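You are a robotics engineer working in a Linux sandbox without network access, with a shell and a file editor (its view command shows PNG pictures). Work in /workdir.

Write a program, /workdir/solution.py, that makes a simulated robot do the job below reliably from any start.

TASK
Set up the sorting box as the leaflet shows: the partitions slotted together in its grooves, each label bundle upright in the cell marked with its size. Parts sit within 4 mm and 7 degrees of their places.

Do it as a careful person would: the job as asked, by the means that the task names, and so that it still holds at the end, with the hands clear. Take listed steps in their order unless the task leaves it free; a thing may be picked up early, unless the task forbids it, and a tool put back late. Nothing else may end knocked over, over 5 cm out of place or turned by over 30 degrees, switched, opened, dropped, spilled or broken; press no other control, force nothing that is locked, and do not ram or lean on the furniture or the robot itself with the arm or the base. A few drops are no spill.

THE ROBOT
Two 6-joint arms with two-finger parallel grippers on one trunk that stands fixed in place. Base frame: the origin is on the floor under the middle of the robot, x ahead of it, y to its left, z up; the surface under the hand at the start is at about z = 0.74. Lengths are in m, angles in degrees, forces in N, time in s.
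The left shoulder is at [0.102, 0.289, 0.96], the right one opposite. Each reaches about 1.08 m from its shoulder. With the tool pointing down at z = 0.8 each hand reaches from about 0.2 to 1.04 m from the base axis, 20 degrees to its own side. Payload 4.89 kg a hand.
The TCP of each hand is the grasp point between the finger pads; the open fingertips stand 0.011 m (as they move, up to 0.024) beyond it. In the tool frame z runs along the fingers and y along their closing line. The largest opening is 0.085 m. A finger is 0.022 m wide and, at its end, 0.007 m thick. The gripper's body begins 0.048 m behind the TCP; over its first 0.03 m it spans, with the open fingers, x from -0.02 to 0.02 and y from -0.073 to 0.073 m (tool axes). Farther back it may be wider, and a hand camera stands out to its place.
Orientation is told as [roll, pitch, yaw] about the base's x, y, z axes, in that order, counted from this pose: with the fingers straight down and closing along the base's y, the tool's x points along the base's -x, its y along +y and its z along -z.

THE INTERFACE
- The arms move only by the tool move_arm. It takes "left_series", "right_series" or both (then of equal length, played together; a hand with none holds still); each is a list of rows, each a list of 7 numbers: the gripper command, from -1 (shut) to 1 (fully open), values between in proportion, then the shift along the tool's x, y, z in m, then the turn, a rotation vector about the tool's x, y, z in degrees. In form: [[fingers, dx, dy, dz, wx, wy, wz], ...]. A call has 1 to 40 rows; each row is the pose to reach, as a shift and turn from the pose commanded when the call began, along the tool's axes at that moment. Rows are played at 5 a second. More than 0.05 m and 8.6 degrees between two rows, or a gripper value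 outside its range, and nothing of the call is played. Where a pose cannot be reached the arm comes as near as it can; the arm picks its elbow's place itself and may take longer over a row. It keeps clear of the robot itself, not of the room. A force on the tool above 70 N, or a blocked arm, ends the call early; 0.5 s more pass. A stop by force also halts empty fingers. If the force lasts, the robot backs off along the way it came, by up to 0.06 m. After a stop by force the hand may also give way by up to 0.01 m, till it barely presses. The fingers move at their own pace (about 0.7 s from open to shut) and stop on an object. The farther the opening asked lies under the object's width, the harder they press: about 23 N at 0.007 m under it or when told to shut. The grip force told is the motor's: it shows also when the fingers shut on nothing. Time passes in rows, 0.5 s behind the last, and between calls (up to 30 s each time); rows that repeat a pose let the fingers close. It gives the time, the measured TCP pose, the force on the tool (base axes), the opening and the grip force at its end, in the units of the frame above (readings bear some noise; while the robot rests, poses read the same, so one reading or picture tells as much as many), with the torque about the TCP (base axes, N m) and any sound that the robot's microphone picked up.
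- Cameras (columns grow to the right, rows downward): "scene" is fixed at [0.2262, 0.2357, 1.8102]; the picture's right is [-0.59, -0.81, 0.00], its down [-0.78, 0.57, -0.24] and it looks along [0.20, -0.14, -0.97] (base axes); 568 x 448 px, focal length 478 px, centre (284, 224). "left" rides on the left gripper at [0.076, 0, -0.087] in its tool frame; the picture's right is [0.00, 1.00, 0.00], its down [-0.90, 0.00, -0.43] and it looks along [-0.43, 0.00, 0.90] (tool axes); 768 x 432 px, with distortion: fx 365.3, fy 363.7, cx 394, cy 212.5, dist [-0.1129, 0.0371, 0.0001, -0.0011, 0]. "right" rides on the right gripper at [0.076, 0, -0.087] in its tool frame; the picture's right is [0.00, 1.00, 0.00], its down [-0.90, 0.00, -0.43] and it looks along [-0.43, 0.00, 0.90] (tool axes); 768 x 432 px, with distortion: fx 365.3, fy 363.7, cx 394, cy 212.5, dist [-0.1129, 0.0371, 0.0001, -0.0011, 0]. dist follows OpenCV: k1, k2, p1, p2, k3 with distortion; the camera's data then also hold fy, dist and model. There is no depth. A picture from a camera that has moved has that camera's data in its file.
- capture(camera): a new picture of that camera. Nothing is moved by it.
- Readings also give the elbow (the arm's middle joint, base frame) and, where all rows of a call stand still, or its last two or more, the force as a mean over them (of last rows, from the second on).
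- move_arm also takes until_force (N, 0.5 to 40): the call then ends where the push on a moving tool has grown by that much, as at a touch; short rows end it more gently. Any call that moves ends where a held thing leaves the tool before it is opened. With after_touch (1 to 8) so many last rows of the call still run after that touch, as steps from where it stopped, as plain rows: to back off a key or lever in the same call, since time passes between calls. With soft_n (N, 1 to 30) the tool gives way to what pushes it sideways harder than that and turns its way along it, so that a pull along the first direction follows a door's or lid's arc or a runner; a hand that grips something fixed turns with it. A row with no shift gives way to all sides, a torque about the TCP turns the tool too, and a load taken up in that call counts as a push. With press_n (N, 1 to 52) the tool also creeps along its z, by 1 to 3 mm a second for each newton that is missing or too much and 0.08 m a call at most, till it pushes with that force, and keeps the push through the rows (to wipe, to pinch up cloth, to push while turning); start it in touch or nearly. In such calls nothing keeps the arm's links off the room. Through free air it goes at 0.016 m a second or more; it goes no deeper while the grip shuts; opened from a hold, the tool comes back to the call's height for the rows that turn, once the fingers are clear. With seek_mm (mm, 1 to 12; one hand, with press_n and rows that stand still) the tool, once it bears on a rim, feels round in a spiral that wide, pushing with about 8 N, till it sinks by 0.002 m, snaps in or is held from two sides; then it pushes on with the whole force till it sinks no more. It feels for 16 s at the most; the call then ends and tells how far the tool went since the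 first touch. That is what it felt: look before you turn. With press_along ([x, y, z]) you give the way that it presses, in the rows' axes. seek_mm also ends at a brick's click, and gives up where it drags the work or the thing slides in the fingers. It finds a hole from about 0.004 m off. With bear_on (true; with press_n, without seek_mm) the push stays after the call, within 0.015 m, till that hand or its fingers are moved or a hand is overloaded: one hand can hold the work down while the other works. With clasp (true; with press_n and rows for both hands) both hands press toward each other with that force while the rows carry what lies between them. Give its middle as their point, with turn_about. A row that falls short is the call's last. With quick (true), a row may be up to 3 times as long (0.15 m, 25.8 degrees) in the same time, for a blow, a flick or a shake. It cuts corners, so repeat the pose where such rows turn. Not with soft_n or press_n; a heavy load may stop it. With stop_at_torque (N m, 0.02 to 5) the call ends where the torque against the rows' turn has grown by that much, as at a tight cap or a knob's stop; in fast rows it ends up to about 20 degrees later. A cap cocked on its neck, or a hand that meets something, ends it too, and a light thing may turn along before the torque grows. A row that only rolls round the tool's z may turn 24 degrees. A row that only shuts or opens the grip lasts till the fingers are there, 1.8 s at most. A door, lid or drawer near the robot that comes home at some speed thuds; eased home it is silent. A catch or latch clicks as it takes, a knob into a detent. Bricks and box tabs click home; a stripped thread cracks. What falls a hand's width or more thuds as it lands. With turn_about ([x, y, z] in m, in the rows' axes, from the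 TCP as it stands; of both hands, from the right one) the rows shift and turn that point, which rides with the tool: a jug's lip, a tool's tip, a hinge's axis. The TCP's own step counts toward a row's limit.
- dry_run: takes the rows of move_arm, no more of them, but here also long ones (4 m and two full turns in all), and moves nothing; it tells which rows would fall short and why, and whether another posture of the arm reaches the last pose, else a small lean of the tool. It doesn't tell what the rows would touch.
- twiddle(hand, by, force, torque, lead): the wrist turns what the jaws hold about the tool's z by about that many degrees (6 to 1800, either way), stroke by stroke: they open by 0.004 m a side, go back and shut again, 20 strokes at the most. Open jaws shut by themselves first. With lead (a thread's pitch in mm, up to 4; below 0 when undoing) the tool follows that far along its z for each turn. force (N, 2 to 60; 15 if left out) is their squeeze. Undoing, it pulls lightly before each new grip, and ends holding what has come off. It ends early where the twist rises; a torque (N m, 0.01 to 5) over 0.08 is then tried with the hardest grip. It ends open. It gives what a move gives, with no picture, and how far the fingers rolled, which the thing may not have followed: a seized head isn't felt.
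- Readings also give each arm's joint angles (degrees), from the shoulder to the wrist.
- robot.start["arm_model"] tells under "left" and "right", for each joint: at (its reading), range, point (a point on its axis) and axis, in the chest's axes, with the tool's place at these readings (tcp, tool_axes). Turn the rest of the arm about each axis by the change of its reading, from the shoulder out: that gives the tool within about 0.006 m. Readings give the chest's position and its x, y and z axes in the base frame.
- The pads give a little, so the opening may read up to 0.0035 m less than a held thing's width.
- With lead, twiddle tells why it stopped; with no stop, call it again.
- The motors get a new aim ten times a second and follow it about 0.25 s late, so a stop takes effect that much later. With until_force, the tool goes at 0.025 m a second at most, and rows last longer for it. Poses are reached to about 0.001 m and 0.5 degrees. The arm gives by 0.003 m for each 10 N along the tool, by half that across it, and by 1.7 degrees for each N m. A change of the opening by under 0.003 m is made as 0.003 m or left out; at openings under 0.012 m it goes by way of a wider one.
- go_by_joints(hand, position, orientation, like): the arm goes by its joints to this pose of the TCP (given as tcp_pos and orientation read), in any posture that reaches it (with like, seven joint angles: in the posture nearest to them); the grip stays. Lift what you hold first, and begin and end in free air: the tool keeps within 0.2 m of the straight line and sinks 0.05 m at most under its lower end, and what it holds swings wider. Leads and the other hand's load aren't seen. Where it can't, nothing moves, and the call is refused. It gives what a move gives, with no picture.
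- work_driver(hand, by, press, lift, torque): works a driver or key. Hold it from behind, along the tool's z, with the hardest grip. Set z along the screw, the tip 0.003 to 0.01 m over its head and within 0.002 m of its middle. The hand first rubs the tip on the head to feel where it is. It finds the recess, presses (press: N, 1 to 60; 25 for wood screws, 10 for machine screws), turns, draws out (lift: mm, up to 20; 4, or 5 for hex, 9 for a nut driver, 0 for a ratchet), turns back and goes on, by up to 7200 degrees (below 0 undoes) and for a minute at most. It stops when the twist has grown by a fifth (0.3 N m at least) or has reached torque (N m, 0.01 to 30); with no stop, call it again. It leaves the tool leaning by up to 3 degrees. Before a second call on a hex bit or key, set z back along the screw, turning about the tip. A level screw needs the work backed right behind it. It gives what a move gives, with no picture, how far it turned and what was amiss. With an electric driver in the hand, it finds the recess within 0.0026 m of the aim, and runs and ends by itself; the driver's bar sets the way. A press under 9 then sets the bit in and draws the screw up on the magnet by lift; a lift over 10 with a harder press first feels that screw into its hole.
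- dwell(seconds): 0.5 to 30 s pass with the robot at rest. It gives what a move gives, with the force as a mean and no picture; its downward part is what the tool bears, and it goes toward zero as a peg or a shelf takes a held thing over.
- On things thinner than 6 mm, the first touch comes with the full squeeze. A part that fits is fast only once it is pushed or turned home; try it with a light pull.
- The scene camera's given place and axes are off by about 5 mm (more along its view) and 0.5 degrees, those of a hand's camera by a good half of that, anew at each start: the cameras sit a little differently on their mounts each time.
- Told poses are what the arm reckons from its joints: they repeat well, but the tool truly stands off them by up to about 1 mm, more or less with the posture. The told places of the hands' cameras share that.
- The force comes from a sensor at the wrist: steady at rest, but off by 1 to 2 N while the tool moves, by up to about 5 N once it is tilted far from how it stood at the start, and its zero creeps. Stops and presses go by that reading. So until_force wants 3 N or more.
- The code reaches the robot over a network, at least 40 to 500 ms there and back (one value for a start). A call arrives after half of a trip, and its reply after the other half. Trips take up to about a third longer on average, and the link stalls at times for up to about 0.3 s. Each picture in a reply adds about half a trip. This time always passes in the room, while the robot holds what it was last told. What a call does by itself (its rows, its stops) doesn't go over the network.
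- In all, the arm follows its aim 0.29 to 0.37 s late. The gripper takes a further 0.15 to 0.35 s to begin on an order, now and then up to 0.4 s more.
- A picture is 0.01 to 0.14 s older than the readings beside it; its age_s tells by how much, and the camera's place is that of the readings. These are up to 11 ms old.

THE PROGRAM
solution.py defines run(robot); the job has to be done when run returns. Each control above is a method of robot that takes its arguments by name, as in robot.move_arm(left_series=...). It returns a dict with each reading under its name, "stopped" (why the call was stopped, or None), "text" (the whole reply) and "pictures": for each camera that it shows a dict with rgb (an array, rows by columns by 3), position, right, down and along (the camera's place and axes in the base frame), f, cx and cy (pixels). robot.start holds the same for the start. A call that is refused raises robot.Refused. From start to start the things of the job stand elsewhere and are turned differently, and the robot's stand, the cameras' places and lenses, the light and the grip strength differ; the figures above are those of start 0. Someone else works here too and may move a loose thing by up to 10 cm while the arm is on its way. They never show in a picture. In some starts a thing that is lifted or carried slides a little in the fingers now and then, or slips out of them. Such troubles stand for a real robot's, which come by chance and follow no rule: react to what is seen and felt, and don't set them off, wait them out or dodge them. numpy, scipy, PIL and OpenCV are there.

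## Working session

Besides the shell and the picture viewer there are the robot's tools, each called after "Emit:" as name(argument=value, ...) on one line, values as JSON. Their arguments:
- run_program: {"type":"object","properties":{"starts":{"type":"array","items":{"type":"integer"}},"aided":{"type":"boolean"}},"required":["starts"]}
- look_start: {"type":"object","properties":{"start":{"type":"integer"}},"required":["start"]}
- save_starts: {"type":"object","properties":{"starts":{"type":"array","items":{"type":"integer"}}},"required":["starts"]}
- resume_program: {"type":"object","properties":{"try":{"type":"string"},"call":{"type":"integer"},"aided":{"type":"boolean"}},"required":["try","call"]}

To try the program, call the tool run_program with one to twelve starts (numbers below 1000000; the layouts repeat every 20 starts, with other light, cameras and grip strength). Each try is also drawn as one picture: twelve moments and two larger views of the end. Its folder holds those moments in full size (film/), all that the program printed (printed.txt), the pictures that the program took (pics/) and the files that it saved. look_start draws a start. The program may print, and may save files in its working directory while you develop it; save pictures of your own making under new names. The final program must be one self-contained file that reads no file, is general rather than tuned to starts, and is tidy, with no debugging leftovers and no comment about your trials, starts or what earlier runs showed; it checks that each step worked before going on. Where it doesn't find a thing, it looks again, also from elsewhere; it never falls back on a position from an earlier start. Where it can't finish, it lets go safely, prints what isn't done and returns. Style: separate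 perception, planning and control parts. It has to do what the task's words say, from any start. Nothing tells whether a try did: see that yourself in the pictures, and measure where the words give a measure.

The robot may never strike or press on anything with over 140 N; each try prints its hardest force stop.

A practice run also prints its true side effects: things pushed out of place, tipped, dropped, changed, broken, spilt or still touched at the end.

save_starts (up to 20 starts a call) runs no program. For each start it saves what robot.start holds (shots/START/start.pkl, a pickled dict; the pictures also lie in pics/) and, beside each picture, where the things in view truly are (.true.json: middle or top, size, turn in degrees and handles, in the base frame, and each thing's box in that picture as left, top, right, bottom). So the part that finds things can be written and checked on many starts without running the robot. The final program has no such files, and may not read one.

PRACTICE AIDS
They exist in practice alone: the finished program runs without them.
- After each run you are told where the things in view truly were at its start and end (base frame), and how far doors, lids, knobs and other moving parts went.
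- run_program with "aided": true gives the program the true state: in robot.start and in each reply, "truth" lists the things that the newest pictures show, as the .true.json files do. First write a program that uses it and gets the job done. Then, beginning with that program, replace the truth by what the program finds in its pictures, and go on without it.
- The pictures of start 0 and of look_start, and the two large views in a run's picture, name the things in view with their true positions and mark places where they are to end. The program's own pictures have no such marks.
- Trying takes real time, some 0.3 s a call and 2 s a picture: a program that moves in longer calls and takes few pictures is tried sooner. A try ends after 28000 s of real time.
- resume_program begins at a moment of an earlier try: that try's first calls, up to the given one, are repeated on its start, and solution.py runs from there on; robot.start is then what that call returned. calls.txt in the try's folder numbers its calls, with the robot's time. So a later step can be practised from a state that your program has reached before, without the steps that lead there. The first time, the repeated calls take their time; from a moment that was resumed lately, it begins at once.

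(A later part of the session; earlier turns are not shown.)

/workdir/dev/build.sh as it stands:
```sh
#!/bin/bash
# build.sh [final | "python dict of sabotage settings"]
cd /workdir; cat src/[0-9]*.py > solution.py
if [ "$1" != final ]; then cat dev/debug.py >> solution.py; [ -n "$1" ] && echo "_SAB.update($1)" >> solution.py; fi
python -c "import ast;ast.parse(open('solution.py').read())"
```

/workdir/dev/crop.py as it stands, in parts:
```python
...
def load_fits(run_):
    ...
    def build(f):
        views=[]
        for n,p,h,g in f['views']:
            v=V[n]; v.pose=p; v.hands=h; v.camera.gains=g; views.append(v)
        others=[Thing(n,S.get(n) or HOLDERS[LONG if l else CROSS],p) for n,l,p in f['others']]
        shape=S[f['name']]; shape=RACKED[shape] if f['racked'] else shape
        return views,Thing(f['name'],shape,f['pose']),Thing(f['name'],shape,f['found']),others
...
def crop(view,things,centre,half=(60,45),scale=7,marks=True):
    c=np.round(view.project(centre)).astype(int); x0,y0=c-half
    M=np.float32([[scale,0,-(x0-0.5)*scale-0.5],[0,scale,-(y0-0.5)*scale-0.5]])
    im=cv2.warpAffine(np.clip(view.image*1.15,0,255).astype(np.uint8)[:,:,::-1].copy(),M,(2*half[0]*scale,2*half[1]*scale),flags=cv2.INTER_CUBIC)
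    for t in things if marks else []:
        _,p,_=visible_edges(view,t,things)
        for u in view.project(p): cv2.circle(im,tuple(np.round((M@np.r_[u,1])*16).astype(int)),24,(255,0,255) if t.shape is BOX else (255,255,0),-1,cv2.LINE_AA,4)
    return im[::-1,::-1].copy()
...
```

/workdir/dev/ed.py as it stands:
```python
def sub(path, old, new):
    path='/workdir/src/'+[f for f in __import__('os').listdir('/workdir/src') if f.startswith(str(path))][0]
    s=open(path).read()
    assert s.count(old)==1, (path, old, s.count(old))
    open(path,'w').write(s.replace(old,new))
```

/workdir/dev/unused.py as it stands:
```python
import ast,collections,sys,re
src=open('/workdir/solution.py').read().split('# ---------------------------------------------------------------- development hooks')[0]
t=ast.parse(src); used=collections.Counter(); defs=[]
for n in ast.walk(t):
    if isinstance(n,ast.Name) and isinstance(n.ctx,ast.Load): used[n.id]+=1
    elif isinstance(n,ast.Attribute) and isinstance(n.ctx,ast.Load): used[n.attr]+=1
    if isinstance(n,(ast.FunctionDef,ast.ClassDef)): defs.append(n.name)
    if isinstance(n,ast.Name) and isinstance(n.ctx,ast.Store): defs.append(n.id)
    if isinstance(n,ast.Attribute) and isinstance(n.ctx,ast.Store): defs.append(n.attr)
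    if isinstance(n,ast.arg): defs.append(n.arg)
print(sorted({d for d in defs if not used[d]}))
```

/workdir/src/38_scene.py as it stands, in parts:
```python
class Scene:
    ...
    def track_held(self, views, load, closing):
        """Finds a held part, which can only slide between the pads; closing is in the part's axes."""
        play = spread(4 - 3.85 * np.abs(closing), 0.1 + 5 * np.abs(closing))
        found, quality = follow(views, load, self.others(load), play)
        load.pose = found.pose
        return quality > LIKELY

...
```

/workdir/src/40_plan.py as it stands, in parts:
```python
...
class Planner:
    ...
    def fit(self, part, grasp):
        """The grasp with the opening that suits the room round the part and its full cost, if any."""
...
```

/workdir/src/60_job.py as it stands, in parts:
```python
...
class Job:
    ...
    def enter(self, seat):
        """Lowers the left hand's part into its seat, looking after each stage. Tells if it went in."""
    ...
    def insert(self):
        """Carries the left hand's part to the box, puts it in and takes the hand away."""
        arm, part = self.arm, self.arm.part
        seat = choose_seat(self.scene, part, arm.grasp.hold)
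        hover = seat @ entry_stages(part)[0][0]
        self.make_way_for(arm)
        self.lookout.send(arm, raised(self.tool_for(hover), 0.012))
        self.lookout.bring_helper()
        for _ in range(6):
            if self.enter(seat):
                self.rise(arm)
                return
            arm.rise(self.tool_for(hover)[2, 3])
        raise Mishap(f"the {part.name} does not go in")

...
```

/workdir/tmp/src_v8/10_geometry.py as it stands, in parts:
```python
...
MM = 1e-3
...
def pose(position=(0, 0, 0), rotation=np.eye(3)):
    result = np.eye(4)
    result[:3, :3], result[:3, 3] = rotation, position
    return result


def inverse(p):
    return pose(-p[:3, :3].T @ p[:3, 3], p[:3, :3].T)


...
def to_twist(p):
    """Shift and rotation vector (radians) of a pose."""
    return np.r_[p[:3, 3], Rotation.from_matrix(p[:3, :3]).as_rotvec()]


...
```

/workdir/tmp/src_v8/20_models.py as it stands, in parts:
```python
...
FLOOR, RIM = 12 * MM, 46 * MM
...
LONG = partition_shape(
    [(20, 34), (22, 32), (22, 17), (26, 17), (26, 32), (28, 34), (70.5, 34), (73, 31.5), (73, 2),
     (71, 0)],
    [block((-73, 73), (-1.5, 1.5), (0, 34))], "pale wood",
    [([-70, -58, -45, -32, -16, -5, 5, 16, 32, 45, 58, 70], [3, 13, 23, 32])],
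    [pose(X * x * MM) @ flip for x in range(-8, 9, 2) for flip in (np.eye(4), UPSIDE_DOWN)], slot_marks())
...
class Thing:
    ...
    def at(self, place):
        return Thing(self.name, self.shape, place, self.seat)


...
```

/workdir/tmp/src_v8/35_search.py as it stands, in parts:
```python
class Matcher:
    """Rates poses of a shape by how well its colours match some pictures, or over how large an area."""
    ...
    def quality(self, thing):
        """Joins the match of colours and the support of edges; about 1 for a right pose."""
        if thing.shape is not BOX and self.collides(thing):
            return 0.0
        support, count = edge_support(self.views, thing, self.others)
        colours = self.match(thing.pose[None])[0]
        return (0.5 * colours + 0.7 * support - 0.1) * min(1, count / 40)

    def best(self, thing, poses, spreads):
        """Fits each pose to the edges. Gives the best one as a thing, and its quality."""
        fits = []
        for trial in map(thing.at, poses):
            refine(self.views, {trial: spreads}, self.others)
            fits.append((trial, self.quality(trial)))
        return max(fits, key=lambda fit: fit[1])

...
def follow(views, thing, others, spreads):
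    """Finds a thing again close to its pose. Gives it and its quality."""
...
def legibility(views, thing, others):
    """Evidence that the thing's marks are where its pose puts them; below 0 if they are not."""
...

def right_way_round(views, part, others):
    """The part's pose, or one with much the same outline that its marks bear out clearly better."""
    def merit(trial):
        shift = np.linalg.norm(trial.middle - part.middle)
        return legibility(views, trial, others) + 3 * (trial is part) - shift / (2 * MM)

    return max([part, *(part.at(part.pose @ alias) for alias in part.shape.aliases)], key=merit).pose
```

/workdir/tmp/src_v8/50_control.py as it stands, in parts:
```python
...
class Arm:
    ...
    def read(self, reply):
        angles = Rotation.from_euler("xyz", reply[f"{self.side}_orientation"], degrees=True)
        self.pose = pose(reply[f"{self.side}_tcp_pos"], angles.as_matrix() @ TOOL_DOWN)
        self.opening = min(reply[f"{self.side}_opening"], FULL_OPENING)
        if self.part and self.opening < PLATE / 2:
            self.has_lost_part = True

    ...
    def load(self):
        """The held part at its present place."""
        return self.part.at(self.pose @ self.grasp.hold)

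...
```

View /workdir/tmp/v.png

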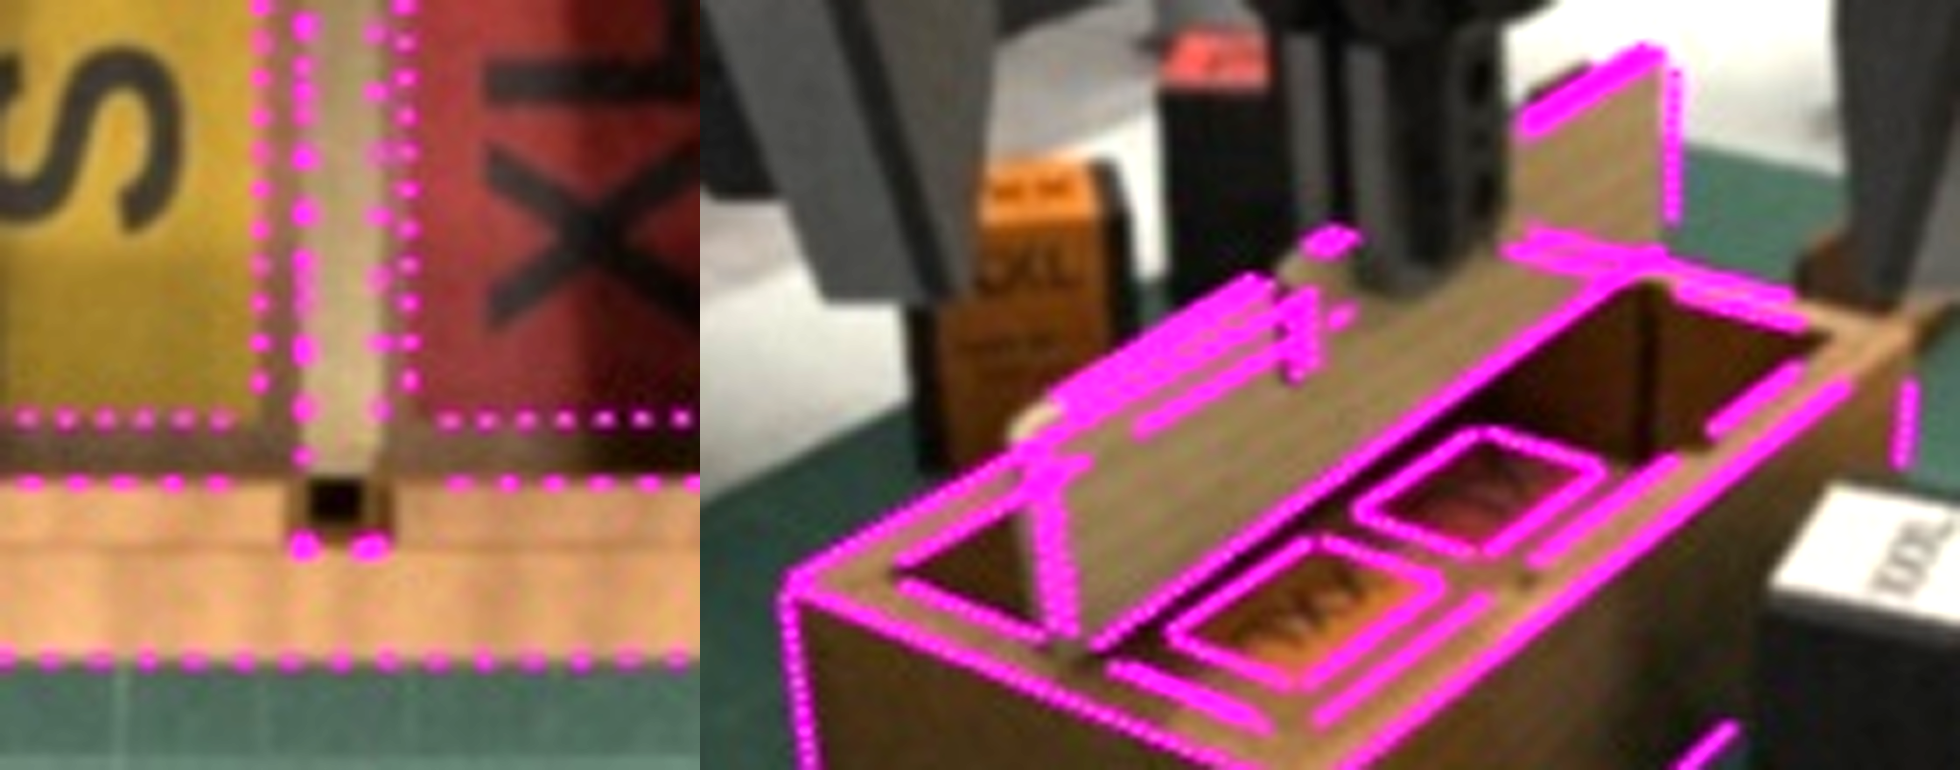

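```bash
cd /workdir && cat dev/common.py; cat dev/par.sh; sed -n 1,222p src/30_view.py
```

```text
import sys,glob,pickle,time,os
os.chdir('/workdir')
exec(''.join(open(f).read() for f in sorted(glob.glob('/workdir/src/[0-9]*.py'))),globals())
np.set_printoptions(precision=2,suppress=True,linewidth=200)
DOWN_=np.diag([-1.,1,-1])
def toolpose(d,side='left'): return pose(d[side+'_tcp_pos'],Rotation.from_euler('xyz',d[side+'_orientation'],degrees=True).as_matrix()@DOWN_)
def load_survey(path,cam=None):
    S=pickle.load(open(path,'rb')); cam=cam or Camera()
    views=[View(d['pic'],cam,[(toolpose(d),gripper_blocks(min(d['left_opening'],0.085)))]) for d in S]
    T={}
    for d in S:
        for t in d['truth']:
            if 'centre' in t and 'yaw' in t: T[(t['name'],tuple(np.round(t['centre'],2)))]=t
    return views,list(T.values()),cam
def draw(view,things,scale=2,others=(),crop=None):
    im=cv2.resize(np.clip(view.image,0,255).astype(np.uint8)[:,:,::-1],None,fx=scale,fy=scale,interpolation=cv2.INTER_CUBIC)
    for t in things:
        if t.pose is None: continue
        seen,p,_=visible_edges(view,t,[o for o in [*things,*others] if o.pose is not None])
        for u in view.project(p): cv2.circle(im,tuple(np.round(((u+0.5)*scale-0.5)*16).astype(int)),int(12),(255,0,255),-1,cv2.LINE_AA,4)
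    return im[::-1,::-1].copy()
import json
def load_run(path,cams=None):
    """-> dict call number -> View"""
    cams=cams or {'left':Camera(),'right':Camera()}; out={}
    class Lazy(dict):
        def __missing__(s,n):
            c=caps[n]; f=sorted((g[:-5] for g in glob.glob(path+'/pics/*.json') if '/000_' not in g and 'true' not in g),key=lambda g:int(g.split('/')[-1].split('_')[0]))[list(caps).index(n)]
            pic=json.load(open(f+'.json')); pic['rgb']=cv2.imread(f+'.png')[:,:,::-1]
            s[n]=View(pic,cams[c['side']],[(p,gripper_blocks(o)) for p,o in c['hands']]); s[n].tool=c['hands'][0][0]; return s[n]
    caps={c['n']:c for c in pickle.load(open(path+'/caps.pkl','rb'))}
    return Lazy(),list(caps),cams
def tw(p):
    t=to_twist(p); return "%s %s"%(t[:3]*1e3,np.degrees(t[3:]))
#!/bin/bash
export OMP_NUM_THREADS=1 OPENBLAS_NUM_THREADS=1
k=$1; f=$2; shift 2
python dev/t15.py $k "$f" 0 2 "$@" > tmp/o0.txt 2>&1 & python dev/t15.py $k "$f" 1 2 "$@" > tmp/o1.txt 2>&1; wait; sort -k1,1 -k2,2n tmp/o0.txt tmp/o1.txt
# ======================================================================================
# Perception
# ======================================================================================

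PERFECT, SURE, FAIR, LIKELY, POSSIBLE = 0.95, 0.8, 0.7, 0.6, 0.45    # qualities of a fit
FIRM, ARM_SLACK, MOUNT_SLACK = spread(1e-4, 1e-5), spread(0.25, 0.03), spread(3, 0.3)


class Camera:
    """A hand camera: how it truly sits on its mount and how it tints the picture."""

    def __init__(self):
        self.fix = np.eye(4)
        self.gains = None


def white_balance(image):
    """Gains that make the table and the leaflet grey, at a standard brightness."""
    pixels = image[::4, ::4].reshape(-1, 3)
    gains = np.ones(3, np.float32)
    for tint in (0.35, 0.2, 0.12):
        balanced = pixels * gains
        grey = (balanced.min(1) > (1 - tint) * balanced.max(1)) & (pixels.max(1) < 250)
        grey &= pixels.mean(1) > 0.55 * np.percentile(pixels.mean(1), 95)
        if grey.sum() > 200:
            level = np.median(pixels[grey], axis=0)
            gains = level.mean() / level * np.clip(165 / level.mean(), 0.7, 1.5) ** 0.5
    return gains.astype(np.float32)


def colour_evidence(image):
    """For each pixel and colour, from 100 (surely that colour) to -100 (surely not)."""
    hue, saturation, value = cv2.split(cv2.cvtColor(image, cv2.COLOR_RGB2HSV))
    hue = (hue + 60) % 360 - 60
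    brightness, noise = np.log(value + 1), 2 / (value + 1)
    glare = 0.03 * np.clip((value - 165) / 40, 0, 1)    # bright spots lose red: they pale and turn yellow
    layers = []
    for hues, saturations, values in COLOUR_RANGES.values():
        excess = np.maximum.reduce([
            np.maximum(hues[0] - hue, hue - hues[1] - 120 * glare / (saturation + 0.01)) / (4 + 60 * noise),
            (np.maximum(saturations[0] - glare - saturation, saturation - saturations[1]) - noise) / 0.06,
            np.maximum(np.log(values[0] + 1) - brightness, brightness - np.log(values[1] + 1)) / 0.2])
        layers.append((100 - 100 * np.clip(excess, 0, 2)).astype(np.int8))
    return np.stack(layers, -1)


class View:
    """One picture with its place; hands are the grippers that may hide things in it."""

    def __init__(self, picture, camera, hands):
        axes = np.column_stack([picture["right"], picture["down"], picture["along"]])
        self.told = pose(picture["position"], Rotation.from_matrix(axes).as_matrix())
        self.camera, self.hands = camera, hands
        self.pose = self.told @ camera.fix
        self.focal = np.array([picture["f"], picture.get("fy", picture["f"])], np.float32)
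        self.centre = np.array([picture["cx"], picture["cy"]], np.float32)
        self.distortion = [float(k) for k in picture.get("dist", np.zeros(5))]
        self.height, self.width = picture["rgb"].shape[:2]
        self.image = cv2.GaussianBlur(picture["rgb"].astype(np.float32), (0, 0), 0.8)
        if camera.gains is None:
            camera.gains = white_balance(self.image)

    def evidence(self):
        return colour_evidence(self.image * self.camera.gains)

    def rays(self):
        """The lines of sight through every fourth pixel, at depth 1 in the camera's axes."""
        pixels = grid([(1.5, 1.5), (self.width, self.height)], 4).transpose(1, 0, 2)
        flat = cv2.undistortPoints(((pixels - self.centre) / self.focal).reshape(-1, 1, 2), np.eye(3),
                                   np.array(self.distortion)).reshape(pixels.shape)
        return np.dstack([flat, np.ones(pixels.shape[:2])])

    def depth_map(self, solids):
        """Depth of some solids at every fourth pixel."""
        targets = apply(self.pose, self.rays)
        depth = np.full(targets.shape[:2], np.inf)
        for solid in solids:
            depth = np.minimum(depth, first_hit(*solid, self.eye, targets, 0.5 * MM))
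        return depth

    @property
    def eye(self):
        return self.pose[:3, 3]

    def pixels(self, local):
        """Pixels of points given in the camera's axes; far outside for what it cannot see."""
        k1, k2, p1, p2, k3 = self.distortion
        depth = np.maximum(local[..., 2], 1e-3)
        x, y = local[..., 0] / depth, local[..., 1] / depth
        r2 = np.minimum(x * x + y * y, 3)
        radial = 1 + r2 * (k1 + r2 * (k2 + r2 * k3))
        bent = np.stack([x * radial + 2 * p1 * x * y + p2 * (r2 + 2 * x * x),
                         y * radial + 2 * p2 * x * y + p1 * (r2 + 2 * y * y)], -1)
        return np.where((r2 < 3)[..., None], bent * self.focal + self.centre, -1000)

    def project(self, points):
        return self.pixels(apply(inverse(self.pose), points))

    def contains(self, pixels, margin=3):
        return ((pixels[..., 0] >= margin) & (pixels[..., 0] < self.width - 1 - margin)
                & (pixels[..., 1] >= margin) & (pixels[..., 1] < self.height - 1 - margin))

    def colours_at(self, pixels):
        table = pixels.reshape(len(pixels), -1, 2).astype(np.float32)
        values = cv2.remap(self.image, table, None, cv2.INTER_CUBIC, borderMode=cv2.BORDER_REPLICATE)
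        return values.reshape(pixels.shape[:-1] + (3,))

    def sees(self, thing, points, others):
        """Which of the thing's points lie in the picture with nothing in front of them."""
        seen = self.contains(self.project(points))
        seen &= first_hit(*thing.solid, self.eye, points, -0.45 * MM) > 1
        length = np.linalg.norm(points - self.eye, axis=1)
        for solid in self.hands + [other.solid for other in others]:
            seen &= (1 - first_hit(*solid, self.eye, points, 1 * MM)) * length < 2 * MM
        return seen


def edge_pixels(view, points, tangents):
    """Where edges are expected in the picture, with the directions along and across them."""
    pixels = view.project(points)
    along = unit(view.project(points + tangents * MM) - pixels)
    return pixels, along, along[:, ::-1] * (1, -1)


def find_edges(view, points, tangents, reach):
    """Looks across each expected edge for the true one. Gives its pixel, normal and contrast."""
    pixels, along, across = edge_pixels(view, points, tangents)
    steps = np.arange(-reach - 1, reach + 1.1, 0.5)
    probes = (pixels[:, None, None] + steps[:, None, None] * across[:, None, None]
              + np.array([-1.5, 0, 1.5])[:, None] * along[:, None, None])
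    profile = view.colours_at(probes).mean(2)
    slope, steps = np.linalg.norm(profile[:, 2:] - profile[:, :-2], axis=-1), steps[1:-1]
    inner = slope[:, 1:-1]
    peaks = (inner >= slope[:, :-2]) & (inner > slope[:, 2:])
    merit = peaks * np.sqrt(inner) * np.exp(-0.5 * (steps[1:-1] / reach) ** 2)
    rows, best = np.arange(len(points)), merit.argmax(1)
    a, b, c = (slope[rows, best + k] for k in range(3))
    offset = steps[best + 1] + 0.25 * np.clip((a - c) / (a - 2 * b + c - 1e-9), -1, 1)
    return pixels + offset[:, None] * across, across, b * peaks[rows, best]


def visible_edges(view, thing, others):
    points = apply(thing.pose, thing.shape.edge_points)
    seen = view.sees(thing, points, [other for other in others if other is not thing])
    return seen, points[seen], thing.shape.edge_tangents[seen] @ thing.pose[:3, :3].T


def align(view, thing, others):
    """Turns a view that may be many pixels off, so that a thing's edges fall on strong ones."""
    pixels, _, across = edge_pixels(view, *visible_edges(view, thing, others)[1:])
    if len(pixels):
        shifts = np.array(list(itertools.product(np.arange(-24, 25, 1.5), repeat=2)))
        moved = pixels + shifts[:, None]
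        contrast = np.linalg.norm(view.colours_at(moved + across) - view.colours_at(moved - across), axis=-1)
        x, y = shifts[np.minimum(contrast, 25).mean(1).argmax()] / view.focal
        view.pose = view.pose @ from_twist(np.array([0, 0, 0, y, -x, 0]))


def refine(views, priors, others=(), reaches=(4, 3, 2, 2), slack=FIRM, mount_slack=FIRM):
    """Moves things until their edges lie on those in the pictures.

    priors maps each thing to the spread by which it may leave its pose, in its own axes. With
    slack each view may give a little as well, and with mount_slack the camera on its mount.
    """
    things, camera = list(priors), views[0].camera
    spreads = np.hstack([*priors.values(), *[slack] * len(views), mount_slack])
    state = np.zeros((len(spreads) // 6, 6))
    starts, mount = [thing.pose for thing in things], camera.fix
    offsets = [inverse(view.told @ view.camera.fix) @ view.pose if slack is FIRM else np.eye(4)
               for view in views]

    def settle():
        for thing, start, twist in zip(things, starts, state):
            thing.pose = start @ from_twist(twist)
        camera.fix = mount @ from_twist(state[-1])
        for view, offset, twist in zip(views, offsets, state[len(things):]):
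            view.pose = view.told @ view.camera.fix @ offset @ from_twist(twist)

    for reach in reaches:
        matches = []
        for (i, thing), (j, view) in itertools.product(enumerate(things), enumerate(views)):
            seen, points, tangents = visible_edges(view, thing, [*things, *others])
            if len(points):
                matches.append((i, j, thing.shape.edge_points[seen],
                                *find_edges(view, points, tangents, reach)))
        for _ in range(3):
            settle()
            normal, pull = np.diag(spreads ** -2.0), -state.ravel() / spreads ** 2
            for i, j, local, found, across, contrast in matches:
                view, points = views[j], apply(things[i].pose, local)
                error = ((view.project(points) - found) * across).sum(1)
                slope = np.stack([((view.project(points + d * 1e-5) - found) * across).sum(1) - error
                                  for d in (X, Y, Z)], 1) / 1e-5
                jacobian = np.zeros((len(points), len(state), 6))
                for k, frame, sign in ((i, things[i].pose, 1), (len(things) + j, view.pose, -1),
                                       (-1, view.pose, -1)):
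                    direction = slope @ frame[:3, :3]
                    lever = apply(inverse(frame), points)
                    jacobian[:, k] = sign * np.hstack([direction, np.cross(lever, direction)])
                jacobian = jacobian.reshape(len(points), -1)
                scale = max(0.25 * reach, np.median(np.abs(error)))
                weight = np.clip((contrast - 1.5) / 8, 0, 1) / (1 + (error / scale) ** 2)
                normal += jacobian.T @ (jacobian * weight[:, None])
                pull -= jacobian.T @ (error * weight)
            scaled = np.linalg.solve(normal * np.outer(spreads, spreads), pull * spreads)
            state += (scaled * spreads).reshape(-1, 6)
        settle()


def edge_support(views, thing, others=()):
    """The share of the thing's visible edge points that the pictures bear out, and their number."""
    hits = []
    for view in views:
        _, points, tangents = visible_edges(view, thing, others)
        if len(points):
            found, _, contrast = find_edges(view, points, tangents, 2)
            hits += list((np.linalg.norm(found - view.project(points), axis=1) < 1.2) & (contrast > 2.5))
    return (np.mean(hits) if hits else 0.0), len(hits)
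```

```bash
cd /workdir && cat > dev/t32.py <<'E'
# replay held fits of partitions from lengthwise offset starts. usage: t32.py part nparts runs...
exec(open('/workdir/dev/crop.py').read().split("if __name__")[0])
k,nk=int(sys.argv[1]),int(sys.argv[2])
for run_ in sys.argv[3:][k::nk]:
    try: F,build=load_fits(run_)
    except Exception as e: print(run_,'skip',e); continue
    for f in F:
        if f['kind']!='follow' or 'partition' not in f['name'] or len(f['views'])!=2: continue
        play=f['rest'][0]
        if not (play[1]<0.5*MM and play[0]>3.5*MM): continue
        views,thing,found,others=build(f)
        m=Matcher(views,thing.shape,others); q0=m.quality(found)
        out=[]
        for dx in (-6,-3,3,6):
            t,q=m.best(thing,[found.pose@pose(X*dx*MM)],play)
            out.append((q,to_twist(inverse(found.pose)@t.pose)[0]*1e3, legibility(views,t,others)))
        q,dx,leg=max(out)
        print(run_[5:],'%.1f'%f['t'],f['name'][:10],'q0 %.2f best %+.3f dx %+.1f leg %.1f->%.1f'%(q0,q-q0,dx,legibility(views,found,others),leg),' all',' '.join('%+.2f@%+.1f'%(a-q0,b) for a,b,_ in out),flush=True)
E
export OMP_NUM_THREADS=1; R="runs/024_start227 runs/024_start222 runs/023_start100 runs/024_start230 runs/023_start201 runs/024_start234"
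time ( python dev/t32.py 0 2 $R > tmp/o0.txt 2>&1 & python dev/t32.py 1 2 $R > tmp/o1.txt 2>&1; wait ); cat tmp/o0.txt tmp/o1.txt | cut -c1-170 | head -120
```

```text
024_start227 282.8 long parti q0 0.87 best +0.079 dx +3.0 leg 6.8->27.1  all -0.10@-4.8 +0.01@-0.0 +0.08@+3.0 +0.08@+3.0
024_start227 286.5 long parti q0 0.84 best +0.109 dx +3.6 leg -18.2->31.6  all -0.10@-3.5 +0.01@-0.0 +0.11@+3.6 +0.11@+3.6
024_start227 291.1 long parti q0 0.88 best +0.053 dx +2.7 leg 12.1->28.1  all -0.11@-2.3 -0.01@-0.0 +0.05@+2.7 +0.05@+2.7
024_start227 295.1 long parti q0 0.90 best +0.063 dx +2.8 leg 8.3->31.4  all -0.14@-4.9 -0.08@-1.6 +0.06@+2.8 +0.06@+2.8
024_start227 299.7 long parti q0 0.87 best +0.065 dx +2.5 leg 16.2->28.2  all -0.12@-4.5 +0.00@-0.0 +0.06@+2.5 +0.06@+2.5
024_start227 303.9 long parti q0 0.89 best +0.072 dx +2.6 leg 3.6->32.7  all -0.14@-4.9 +0.00@-0.0 +0.07@+2.5 +0.07@+2.6
024_start227 308.6 long parti q0 0.87 best +0.058 dx +2.3 leg 20.1->28.4  all -0.15@-4.5 -0.10@-1.9 +0.06@+2.3 +0.06@+2.3
024_start227 312.6 long parti q0 0.88 best +0.080 dx +2.2 leg 23.3->29.0  all -0.06@-1.8 -0.07@-0.9 +0.08@+2.2 +0.08@+2.2
024_start227 317.2 long parti q0 0.90 best +0.062 dx +2.1 leg 29.8->25.2  all -0.10@-4.6 -0.05@-1.7 +0.06@+2.1 +0.06@+2.1
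024_start227 321.4 long parti q0 0.89 best +0.060 dx +2.3 leg 25.4->26.1  all -0.12@-1.9 +0.00@+0.0 +0.06@+2.2 +0.06@+2.3
024_start227 326.0 long parti q0 0.91 best +0.051 dx +1.9 leg 32.6->27.3  all -0.09@-1.3 -0.00@+0.0 +0.05@+1.9 +0.05@+1.9
024_start227 330.1 long parti q0 0.91 best +0.063 dx +2.6 leg 20.1->26.9  all -0.18@-5.2 -0.00@+0.0 +0.06@+2.6 +0.06@+2.6
024_start227 584.4 long parti q0 0.88 best +0.079 dx -1.8 leg 30.9->24.3  all +0.08@-1.8 +0.08@-1.8 -0.06@+2.8 -0.05@+2.8
024_start227 588.9 long parti q0 0.87 best +0.071 dx -1.8 leg 33.3->20.9  all +0.07@-1.8 +0.07@-1.5 -0.87@+1.2 -0.07@+5.3
024_start227 592.5 long parti q0 0.92 best -0.005 dx +0.1 leg 28.8->29.0  all -0.92@-2.2 -0.01@+0.0 -0.00@+0.1 -0.92@+6.7
024_start227 806.9 left cross q0 0.85 best +0.048 dx +0.3 leg 0.0->0.0  all +0.01@-0.0 +0.02@+0.0 +0.05@+0.1 +0.05@+0.3
024_start227 811.7 left cross q0 0.93 best +0.002 dx -0.1 leg 0.0->0.0  all -0.00@-0.3 +0.00@-0.1 -0.01@-0.0 -0.04@+1.2
024_start227 815.6 left cross q0 0.90 best -0.001 dx -0.5 leg 0.0->0.0  all -0.00@-0.5 -0.01@-0.2 -0.01@+0.0 -0.90@+2.2
024_start227 1025.4 right cros q0 0.80 best +0.013 dx -0.3 leg 0.0->0.0  all +0.01@-0.3 +0.00@+0.0 -0.09@+1.7 -0.10@+1.9
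024_start227 1030.2 right cros q0 0.85 best -0.005 dx -0.0 leg 0.0->0.0  all -0.09@-4.0 -0.00@-0.0 -0.00@+0.0 -0.85@+1.9
024_start227 1034.1 right cros q0 0.88 best +0.021 dx -0.2 leg 0.0->0.0  all +0.02@-0.2 +0.01@-0.1 -0.01@+0.1 -0.88@+2.2
023_start100 188.2 long parti q0 0.94 best +0.003 dx +0.0 leg 28.7->27.8  all -0.11@-4.3 +0.00@+0.0 +0.00@+0.0 -0.06@+2.0
023_start100 193.2 long parti q0 0.93 best -0.003 dx +0.0 leg 31.5->31.3  all -0.20@-5.9 -0.02@-1.1 -0.00@+0.0 -0.07@+2.6
023_start100 197.1 long parti q0 0.89 best +0.000 dx -0.0 leg 25.5->25.5  all -0.17@-5.8 +0.00@-0.0 -0.01@-0.0 -0.89@+2.6
023_start100 539.6 left cross q0 0.95 best +0.007 dx -0.1 leg 0.0->0.0  all -0.01@-0.7 +0.01@-0.1 +0.01@+0.0 -0.38@+8.7
023_start100 544.5 left cross q0 0.93 best -0.004 dx -0.0 leg 0.0->0.0  all -0.16@-3.8 -0.00@-0.0 -0.01@+0.0 -0.09@+3.3
023_start100 548.6 left cross q0 0.92 best +0.000 dx -0.2 leg 0.0->0.0  all +0.00@-0.2 -0.00@-0.0 -0.01@+0.1 -0.02@+1.0
023_start100 636.8 right cros q0 0.97 best -0.009 dx -0.2 leg 0.0->0.0  all -0.10@-3.1 -0.01@-0.2 -0.02@+0.0 -0.02@+0.0
023_start100 641.7 right cros q0 1.00 best +0.013 dx -0.2 leg 0.0->0.0  all -0.14@-2.9 +0.01@-0.2 +0.01@+0.0 +0.00@+0.0
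023_start100 646.0 right cros q0 0.97 best +0.003 dx +0.4 leg 0.0->0.0  all -0.97@-2.3 -0.03@-0.3 -0.01@+0.1 +0.00@+0.4
023_start201 176.3 long parti q0 0.95 best +0.008 dx +1.3 leg -5.0->29.0  all -0.06@-2.2 -0.02@-0.5 +0.01@+1.3 -0.14@+5.3
023_start201 179.9 long parti q0 0.97 best +0.000 dx +0.0 leg 28.5->28.8  all -0.03@-3.2 +0.00@+0.0 -0.03@+0.7 -0.07@+3.6
023_start201 184.2 long parti q0 0.97 best -0.023 dx -1.5 leg 27.2->-6.8  all -0.07@-3.0 -0.02@-1.5 -0.06@+2.2 -0.12@+4.0
023_start201 188.3 long parti q0 0.96 best +0.004 dx -0.3 leg 29.5->25.1  all -0.05@-3.1 +0.00@-0.3 -0.01@+0.7 -0.96@+6.3
023_start201 191.3 long parti q0 0.95 best -0.004 dx +0.0 leg 26.0->26.2  all -0.05@-3.2 -0.00@+0.0 -0.06@+2.2 -0.17@+5.5
023_start201 400.6 left cross q0 0.89 best +0.020 dx -0.0 leg 0.0->0.0  all -0.24@-5.1 +0.01@-0.1 +0.02@-0.0 -0.16@+4.3
023_start201 403.0 left cross q0 0.90 best +0.009 dx -0.1 leg 0.0->0.0  all -0.21@-3.3 +0.01@-0.1 +0.00@+0.0 -0.14@+4.1
023_start201 407.1 left cross q0 0.87 best +0.023 dx +0.1 leg 0.0->0.0  all -0.12@-3.9 +0.01@-0.0 +0.02@+0.1 -0.11@+3.9
023_start201 410.4 left cross q0 0.87 best +0.063 dx +0.3 leg 0.0->0.0  all +0.03@-0.1 +0.03@-0.0 +0.03@+0.0 +0.06@+0.3
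023_start201 462.1 right cros q0 0.88 best +0.031 dx +0.1 leg 0.0->0.0  all -0.04@-3.0 +0.01@-0.1 +0.03@+0.1 +0.01@+0.3
023_start201 466.2 right cros q0 0.96 best +0.013 dx +0.1 leg 0.0->0.0  all -0.11@-1.2 -0.01@-0.1 -0.00@+0.0 +0.01@+0.1
023_start201 469.8 right cros q0 0.85 best +0.016 dx +0.0 leg 0.0->0.0  all -0.08@-1.8 +0.01@+0.0 +0.02@+0.0 +0.01@+0.1
024_start222 126.9 long parti q0 0.93 best +0.045 dx -1.4 leg 34.2->25.1  all +0.05@-1.4 +0.03@-0.7 +0.03@-0.3 -0.14@+5.8
024_start222 132.1 long parti q0 0.98 best +0.011 dx -0.0 leg 33.1->33.1  all -0.04@-3.9 +0.01@-0.0 -0.02@+1.3 -0.17@+6.3
024_start222 135.9 long parti q0 0.94 best +0.012 dx -0.1 leg 34.1->33.7  all -0.04@-1.7 +0.01@-0.1 -0.04@+1.3 -0.17@+6.5
024_start222 141.6 long parti q0 0.93 best +0.040 dx -2.2 leg 25.7->26.1  all +0.04@-2.2 +0.04@-1.6 -0.01@+1.0 -0.14@+4.8
024_start222 146.7 long parti q0 0.93 best +0.043 dx -1.6 leg 28.3->33.0  all +0.04@-2.0 +0.04@-1.6 +0.00@-0.0 -0.14@+5.0
024_start222 150.4 long parti q0 0.89 best +0.083 dx -2.2 leg 29.2->30.7  all +0.08@-2.2 +0.07@-1.9 +0.01@+0.0 -0.89@+1.5
024_start222 156.2 long parti q0 0.95 best +0.049 dx -3.4 leg 2.1->27.6  all +0.05@-3.3 +0.05@-3.4 +0.02@-0.0 -0.13@+4.2
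024_start222 161.6 long parti q0 0.91 best +0.059 dx -1.4 leg 32.5->33.9  all +0.00@-5.0 +0.06@-1.4 +0.01@-0.0 -0.91@+1.8
024_start222 165.7 long parti q0 0.93 best +0.011 dx -1.0 leg 36.3->30.8  all -0.02@-3.8 +0.01@-1.0 -0.00@+0.3 -0.13@+3.4
024_start222 400.6 left cross q0 0.86 best +0.015 dx +0.1 leg 0.0->0.0  all -0.21@-4.4 +0.01@+0.0 +0.02@+0.1 -0.15@+4.3
024_start222 405.9 left cross q0 0.81 best +0.017 dx +0.1 leg 0.0->0.0  all -0.11@-4.4 -0.00@-0.0 +0.02@+0.1 -0.05@+3.6
024_start222 410.7 left cross q0 0.81 best +0.042 dx +0.4 leg 0.0->0.0  all -0.01@-0.3 +0.00@-0.1 +0.01@+0.1 +0.04@+0.4
024_start222 598.6 right cros q0 0.95 best +0.018 dx -0.1 leg 0.0->0.0  all -0.10@-2.4 +0.02@-0.1 +0.01@-0.0 +0.01@+0.0
024_start222 604.2 right cros q0 0.93 best -0.007 dx +0.1 leg 0.0->0.0  all -0.02@-0.2 -0.02@-0.1 -0.01@-0.1 -0.01@+0.1
024_start222 609.0 right cros q0 0.85 best +0.014 dx -0.0 leg 0.0->0.0  all -0.85@-1.4 +0.01@-0.0 +0.01@+0.1 -0.17@+4.2
024_start230 235.0 long parti q0 0.93 best +0.024 dx -1.2 leg 27.6->1.6  all +0.02@-1.2 +0.02@+0.0 -0.00@+1.6 -0.09@+3.2
024_start230 239.5 long parti q0 0.92 best +0.019 dx +0.0 leg 24.2->24.6  all +0.01@-1.2 +0.02@+0.0 +0.02@+0.4 -0.11@+6.0
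024_start230 243.2 long parti q0 0.97 best +0.003 dx +0.0 leg 25.9->26.8  all -0.05@-1.1 +0.00@+0.0 -0.01@+0.9 -0.15@+4.2
024_start230 682.2 right cros q0 0.90 best -0.039 dx +0.2 leg 0.0->0.0  all -0.09@-2.6 -0.05@-0.3 -0.04@+0.2 -0.05@+0.3
024_start230 686.8 right cros q0 0.89 best -0.001 dx +0.1 leg 0.0->0.0  all -0.13@-2.4 -0.01@+0.0 -0.00@+0.1 -0.03@+0.1
024_start230 691.0 right cros q0 0.83 best -0.005 dx -0.0 leg 0.0->0.0  all -0.83@-1.2 -0.01@-0.0 -0.01@+0.1 -0.02@+0.3
024_start234 114.5 long parti q0 0.99 best -0.004 dx -0.5 leg 20.1->9.6  all -0.06@-3.3 -0.00@-0.5 -0.03@+2.1 -0.07@+3.4
024_start234 118.6 long parti q0 0.90 best +0.024 dx +0.7 leg 27.0->33.4  all -0.03@-3.9 -0.04@-2.9 +0.02@+0.7 -0.09@+5.6
024_start234 121.8 long parti q0 0.93 best -0.005 dx -0.2 leg 28.8->26.0  all -0.08@-2.6 -0.00@-0.2 -0.93@+2.1 -0.14@+5.9
024_start234 176.0 left cross q0 0.98 best -0.053 dx -0.4 leg 0.0->0.0  all -0.05@-0.4 -0.06@-0.3 -0.10@+0.9 -0.08@+2.1
024_start234 180.4 left cross q0 0.86 best +0.039 dx -0.3 leg 0.0->0.0  all +0.04@-0.3 +0.01@-0.0 +0.01@+0.0 -0.21@+5.9
024_start234 184.0 left cross q0 0.89 best +0.006 dx -0.3 leg 0.0->0.0  all +0.01@-0.3 +0.00@-0.1 +0.01@+0.0 -0.19@+3.7
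024_start234 235.7 right cros q0 0.93 best +0.016 dx +0.2 leg 0.0->0.0  all -0.10@-3.9 +0.01@-0.4 +0.01@+0.1 +0.02@+0.2
024_start234 240.2 right cros q0 0.88 best +0.002 dx -0.6 leg 0.0->0.0  all -0.04@-2.8 +0.00@-0.6 -0.00@+0.1 -0.06@+0.5
024_start234 243.9 right cros q0 0.84 best +0.009 dx +0.2 leg 0.0->0.0  all -0.84@-1.1 -0.00@-0.1 +0.01@+0.2 -0.18@+4.3
real	0m25.364s
user	0m41.435s
sys	0m1.438s
```

```bash
cd /workdir && cp -r src tmp/src_v9 && python - <<'E'
exec(open('/workdir/dev/ed.py').read())
sub(35, '''def right_way_round(views, part, others):''', '''def follow_lengthwise(views, thing, others, spreads):
    """Like follow, for a long thing: its fit may catch on wrong edges at its ends, so its marks count too."""
    starts = [thing.at(thing.pose @ pose(X * shift * MM)) for shift in (0, -3, 3, -6, 6)]
    fits = [follow(views, start, others, spreads) for start in starts]
    return max(fits, key=lambda fit: fit[1] + legibility(views, fit[0], others) / 400)


def right_way_round(views, part, others):''')
sub(38, '''        found, quality = follow(views, load, self.others(load), play)
        load.pose = found.pose
''', '''        find = follow_lengthwise if load.shape is LONG else follow
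        found, quality = find(views, load, self.others(load), play)
        load.pose = found.pose
''')
sub(60, '''        for _ in range(6):
            if self.enter(seat):
''', '''        for shift in (0, 0, -2, 2, -3.5, 3.5):    # a partition may sit otherwise lengthwise than it looks
            if self.enter(seat if part.is_bundle else seat @ pose(X * shift * MM)):
''')
E
cat > dev/t33.py <<'E'
exec(open('/workdir/dev/crop.py').read().split("if __name__")[0])
k,nk=int(sys.argv[1]),int(sys.argv[2])
for run_ in sys.argv[3:][k::nk]:
    try: F,build=load_fits(run_)
    except Exception as e: print(run_,'skip',e); continue
    line=[]
    for f in F:
        if f['kind']!='follow' or 'long' not in f['name'] or len(f['views'])!=2: continue
        play=f['rest'][0]
        if not (play[1]<0.5*MM and play[0]>3.5*MM): continue
        views,thing,found,others=build(f)
        m=Matcher(views,thing.shape,others); q0=m.quality(found)
        t,q=follow_lengthwise(views,thing,others,play)
        box=[o for o in others if o.name=='box'][0]
        d=to_twist(inverse(found.pose)@t.pose)*1e3; s=to_twist(inverse(box.pose@pose(Z*FLOOR))@t.pose)*1e3
        line.append('%.0f: dq%+.2f dx%+.1f dz%+.1f (z%.0f)'%(f['t'],q-q0,d[0],d[2],s[2]))
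    print(run_[5:],' | '.join(line),flush=True)
E
export OMP_NUM_THREADS=1; R="runs/024_* runs/023_* runs/019_*"
time ( python dev/t33.py 0 2 $R > tmp/o0.txt 2>&1 & python dev/t33.py 1 2 $R > tmp/o1.txt 2>&1; wait ); cat tmp/o0.txt tmp/o1.txt | sort | cut -c1-420; python dev/unused.py; awk 'length>110{print FILENAME": "FNR}' src/*.py
```

```text
019_start60 120: dq+0.00 dx-0.0 dz+0.0 (z48) | 125: dq+0.04 dx-0.0 dz-0.1 (z33) | 128: dq-0.01 dx+0.9 dz-0.0 (z27)
019_start62 126: dq+0.07 dx-1.5 dz-0.0 (z48) | 131: dq+0.03 dx-1.4 dz+0.0 (z34) | 135: dq+0.04 dx-1.0 dz+0.0 (z27)
019_start63 112: dq+0.01 dx+0.0 dz-0.0 (z48) | 116: dq+0.00 dx-0.0 dz-0.0 (z33) | 119: dq+0.00 dx+0.0 dz+0.1 (z27)
019_start65 108: dq+0.00 dx-0.0 dz+0.0 (z48) | 112: dq+0.00 dx+0.0 dz-0.0 (z34) | 115: dq+0.00 dx-0.5 dz+0.0 (z27)
019_start66 115: dq+0.01 dx+0.9 dz-0.0 (z48) | 120: dq+0.01 dx+1.1 dz-0.0 (z34) | 123: dq+0.02 dx+0.2 dz-0.0 (z27)
019_start67 112: dq+0.00 dx+0.0 dz+0.0 (z47) | 116: dq+0.00 dx+0.9 dz-0.1 (z34) | 119: dq+0.00 dx+0.9 dz-0.1 (z27)
019_start69 118: dq+0.01 dx-0.0 dz+0.1 (z49) | 123: dq-0.00 dx-0.0 dz-0.0 (z33) | 127: dq+0.00 dx+0.0 dz+0.0 (z27)
019_start71 107: dq+0.02 dx+0.2 dz-0.1 (z47) | 111: dq+0.00 dx-0.0 dz+0.0 (z33) | 114: dq-0.00 dx-0.0 dz+0.0 (z27)
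019_start74 110: dq+0.00 dx-0.1 dz+0.0 (z49) | 114: dq+0.00 dx+0.0 dz-0.0 (z34) | 117: dq+0.02 dx+0.0 dz-0.0 (z27)
019_start75 122: dq-0.00 dx+0.1 dz-0.0 (z47) | 127: dq+0.00 dx-0.0 dz+0.0 (z33) | 131: dq+0.00 dx-0.1 dz+0.0 (z27)
019_start76 113: dq+0.00 dx+0.0 dz-0.0 (z48) | 117: dq+0.04 dx+0.0 dz-0.0 (z33) | 120: dq+0.05 dx+0.1 dz-0.1 (z27)
019_start79 109: dq+0.00 dx-0.0 dz+0.0 (z47) | 113: dq+0.00 dx-0.0 dz+0.0 (z34) | 115: dq+0.02 dx-0.1 dz-0.1 (z27)
023_start100 188: dq+0.00 dx-0.0 dz+0.0 (z50) | 193: dq+0.00 dx+0.0 dz+0.1 (z33) | 197: dq-0.01 dx-0.8 dz+0.0 (z28)
023_start103 117: dq+0.00 dx-0.0 dz+0.0 (z48) | 122: dq-0.00 dx+0.0 dz-0.0 (z33) | 125: dq+0.01 dx-0.2 dz+0.0 (z27)
023_start104 
023_start201 176: dq+0.00 dx+1.3 dz-0.0 (z47) | 180: dq+0.00 dx-0.0 dz-0.0 (z35) | 184: dq+0.00 dx-0.0 dz+0.0 (z48) | 188: dq+0.00 dx+0.0 dz+0.0 (z33) | 191: dq+0.00 dx+0.0 dz-0.0 (z27)
023_start206 112: dq-0.00 dx+0.0 dz-0.0 (z48) | 116: dq+0.00 dx+0.0 dz+0.0 (z33) | 119: dq+0.00 dx-0.0 dz-0.0 (z27)
023_start212 276: dq+0.00 dx-0.0 dz+0.0 (z49) | 281: dq-0.00 dx+0.0 dz-0.0 (z33) | 284: dq+0.01 dx+0.0 dz-0.0 (z28)
023_start215 272: dq+0.07 dx+1.5 dz+0.1 (z47) | 277: dq+0.00 dx-0.0 dz+0.0 (z35) | 283: dq+0.01 dx-0.0 dz-0.0 (z48) | 288: dq+0.00 dx+0.0 dz+0.1 (z34) | 293: dq+0.00 dx-0.0 dz+0.0 (z27)
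023_start217 116: dq+0.02 dx+0.6 dz+0.0 (z47) | 121: dq+0.03 dx+0.0 dz+0.2 (z33) | 124: dq+0.04 dx+0.2 dz+0.3 (z27)
024_start222 127: dq+0.03 dx-0.7 dz+0.1 (z46) | 132: dq+0.01 dx+0.0 dz+0.0 (z34) | 136: dq+0.02 dx-0.1 dz+0.0 (z31) | 142: dq+0.05 dx-2.2 dz+0.0 (z48) | 147: dq+0.05 dx-1.5 dz+0.1 (z33) | 150: dq+0.07 dx-1.9 dz-0.0 (z30) | 156: dq+0.05 dx-3.4 dz-0.0 (z48) | 162: dq+0.06 dx-1.4 dz-0.0 (z33) | 166: dq+0.02 dx-1.0 dz+0.0 (z27)
024_start225 156: dq+0.00 dx+0.1 dz-0.0 (z47) | 162: dq+0.00 dx+0.0 dz+0.0 (z34) | 165: dq+0.01 dx+0.0 dz-0.1 (z27)
024_start227 283: dq+0.09 dx+3.0 dz+0.0 (z44) | 286: dq+0.11 dx+3.6 dz-0.0 (z38) | 291: dq+0.05 dx+2.7 dz-0.0 (z48) | 295: dq+0.07 dx+2.7 dz-0.0 (z37) | 300: dq+0.07 dx+2.6 dz-0.0 (z48) | 304: dq+0.07 dx+2.6 dz+0.1 (z37) | 309: dq+0.09 dx+2.4 dz+0.0 (z48) | 313: dq+0.08 dx+2.2 dz+0.0 (z37) | 317: dq+0.06 dx+2.1 dz-0.0 (z48) | 321: dq+0.07 dx+2.2 dz+0.0 (z37) | 326: dq+0.05 dx+1.9 dz+0.0 (z48) | 330: dq+0.06 dx+2.6 dz
024_start228 116: dq+0.10 dx+0.2 dz-0.3 (z47) | 121: dq+0.00 dx+0.1 dz+0.0 (z33) | 124: dq+0.10 dx+0.0 dz-0.1 (z27)
024_start229 230: dq+0.00 dx-0.1 dz-0.0 (z48) | 235: dq+0.00 dx-0.0 dz-0.0 (z33) | 239: dq+0.00 dx-0.0 dz+0.0 (z28)
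024_start230 235: dq+0.01 dx+1.6 dz-0.0 (z47) | 240: dq+0.05 dx-0.0 dz-0.0 (z33) | 243: dq-0.00 dx+0.9 dz-0.1 (z27)
024_start231 132: dq+0.05 dx+0.2 dz-0.1 (z44) | 138: dq+0.04 dx-0.3 dz-0.0 (z34) | 143: dq+0.00 dx+0.1 dz-0.0 (z27)
024_start233 113: dq+0.00 dx+0.0 dz+0.0 (z48) | 118: dq-0.01 dx+1.2 dz-0.0 (z33) | 121: dq-0.00 dx+0.6 dz-0.0 (z27)
024_start234 114: dq+0.00 dx-0.0 dz+0.0 (z49) | 119: dq+0.02 dx+0.8 dz-0.0 (z33) | 122: dq+0.01 dx+0.1 dz+0.1 (z28)
024_start236 117: dq+0.10 dx+0.2 dz+0.2 (z47) | 121: dq+0.00 dx-0.0 dz+0.0 (z34) | 125: dq+0.01 dx-0.1 dz+0.1 (z27)
['_', '__init__', 'run']
real	1m51.505s
user	3m10.088s
sys	0m0.980s
```

```bash
cd /workdir && cp -r src tmp/src_v10 && dev/build.sh "dict(partition=0.4,bundle=0.5,entry=0.3,share=(0.5,0.98),box=0.3,seed=4)"
```

```text
(no output)
```

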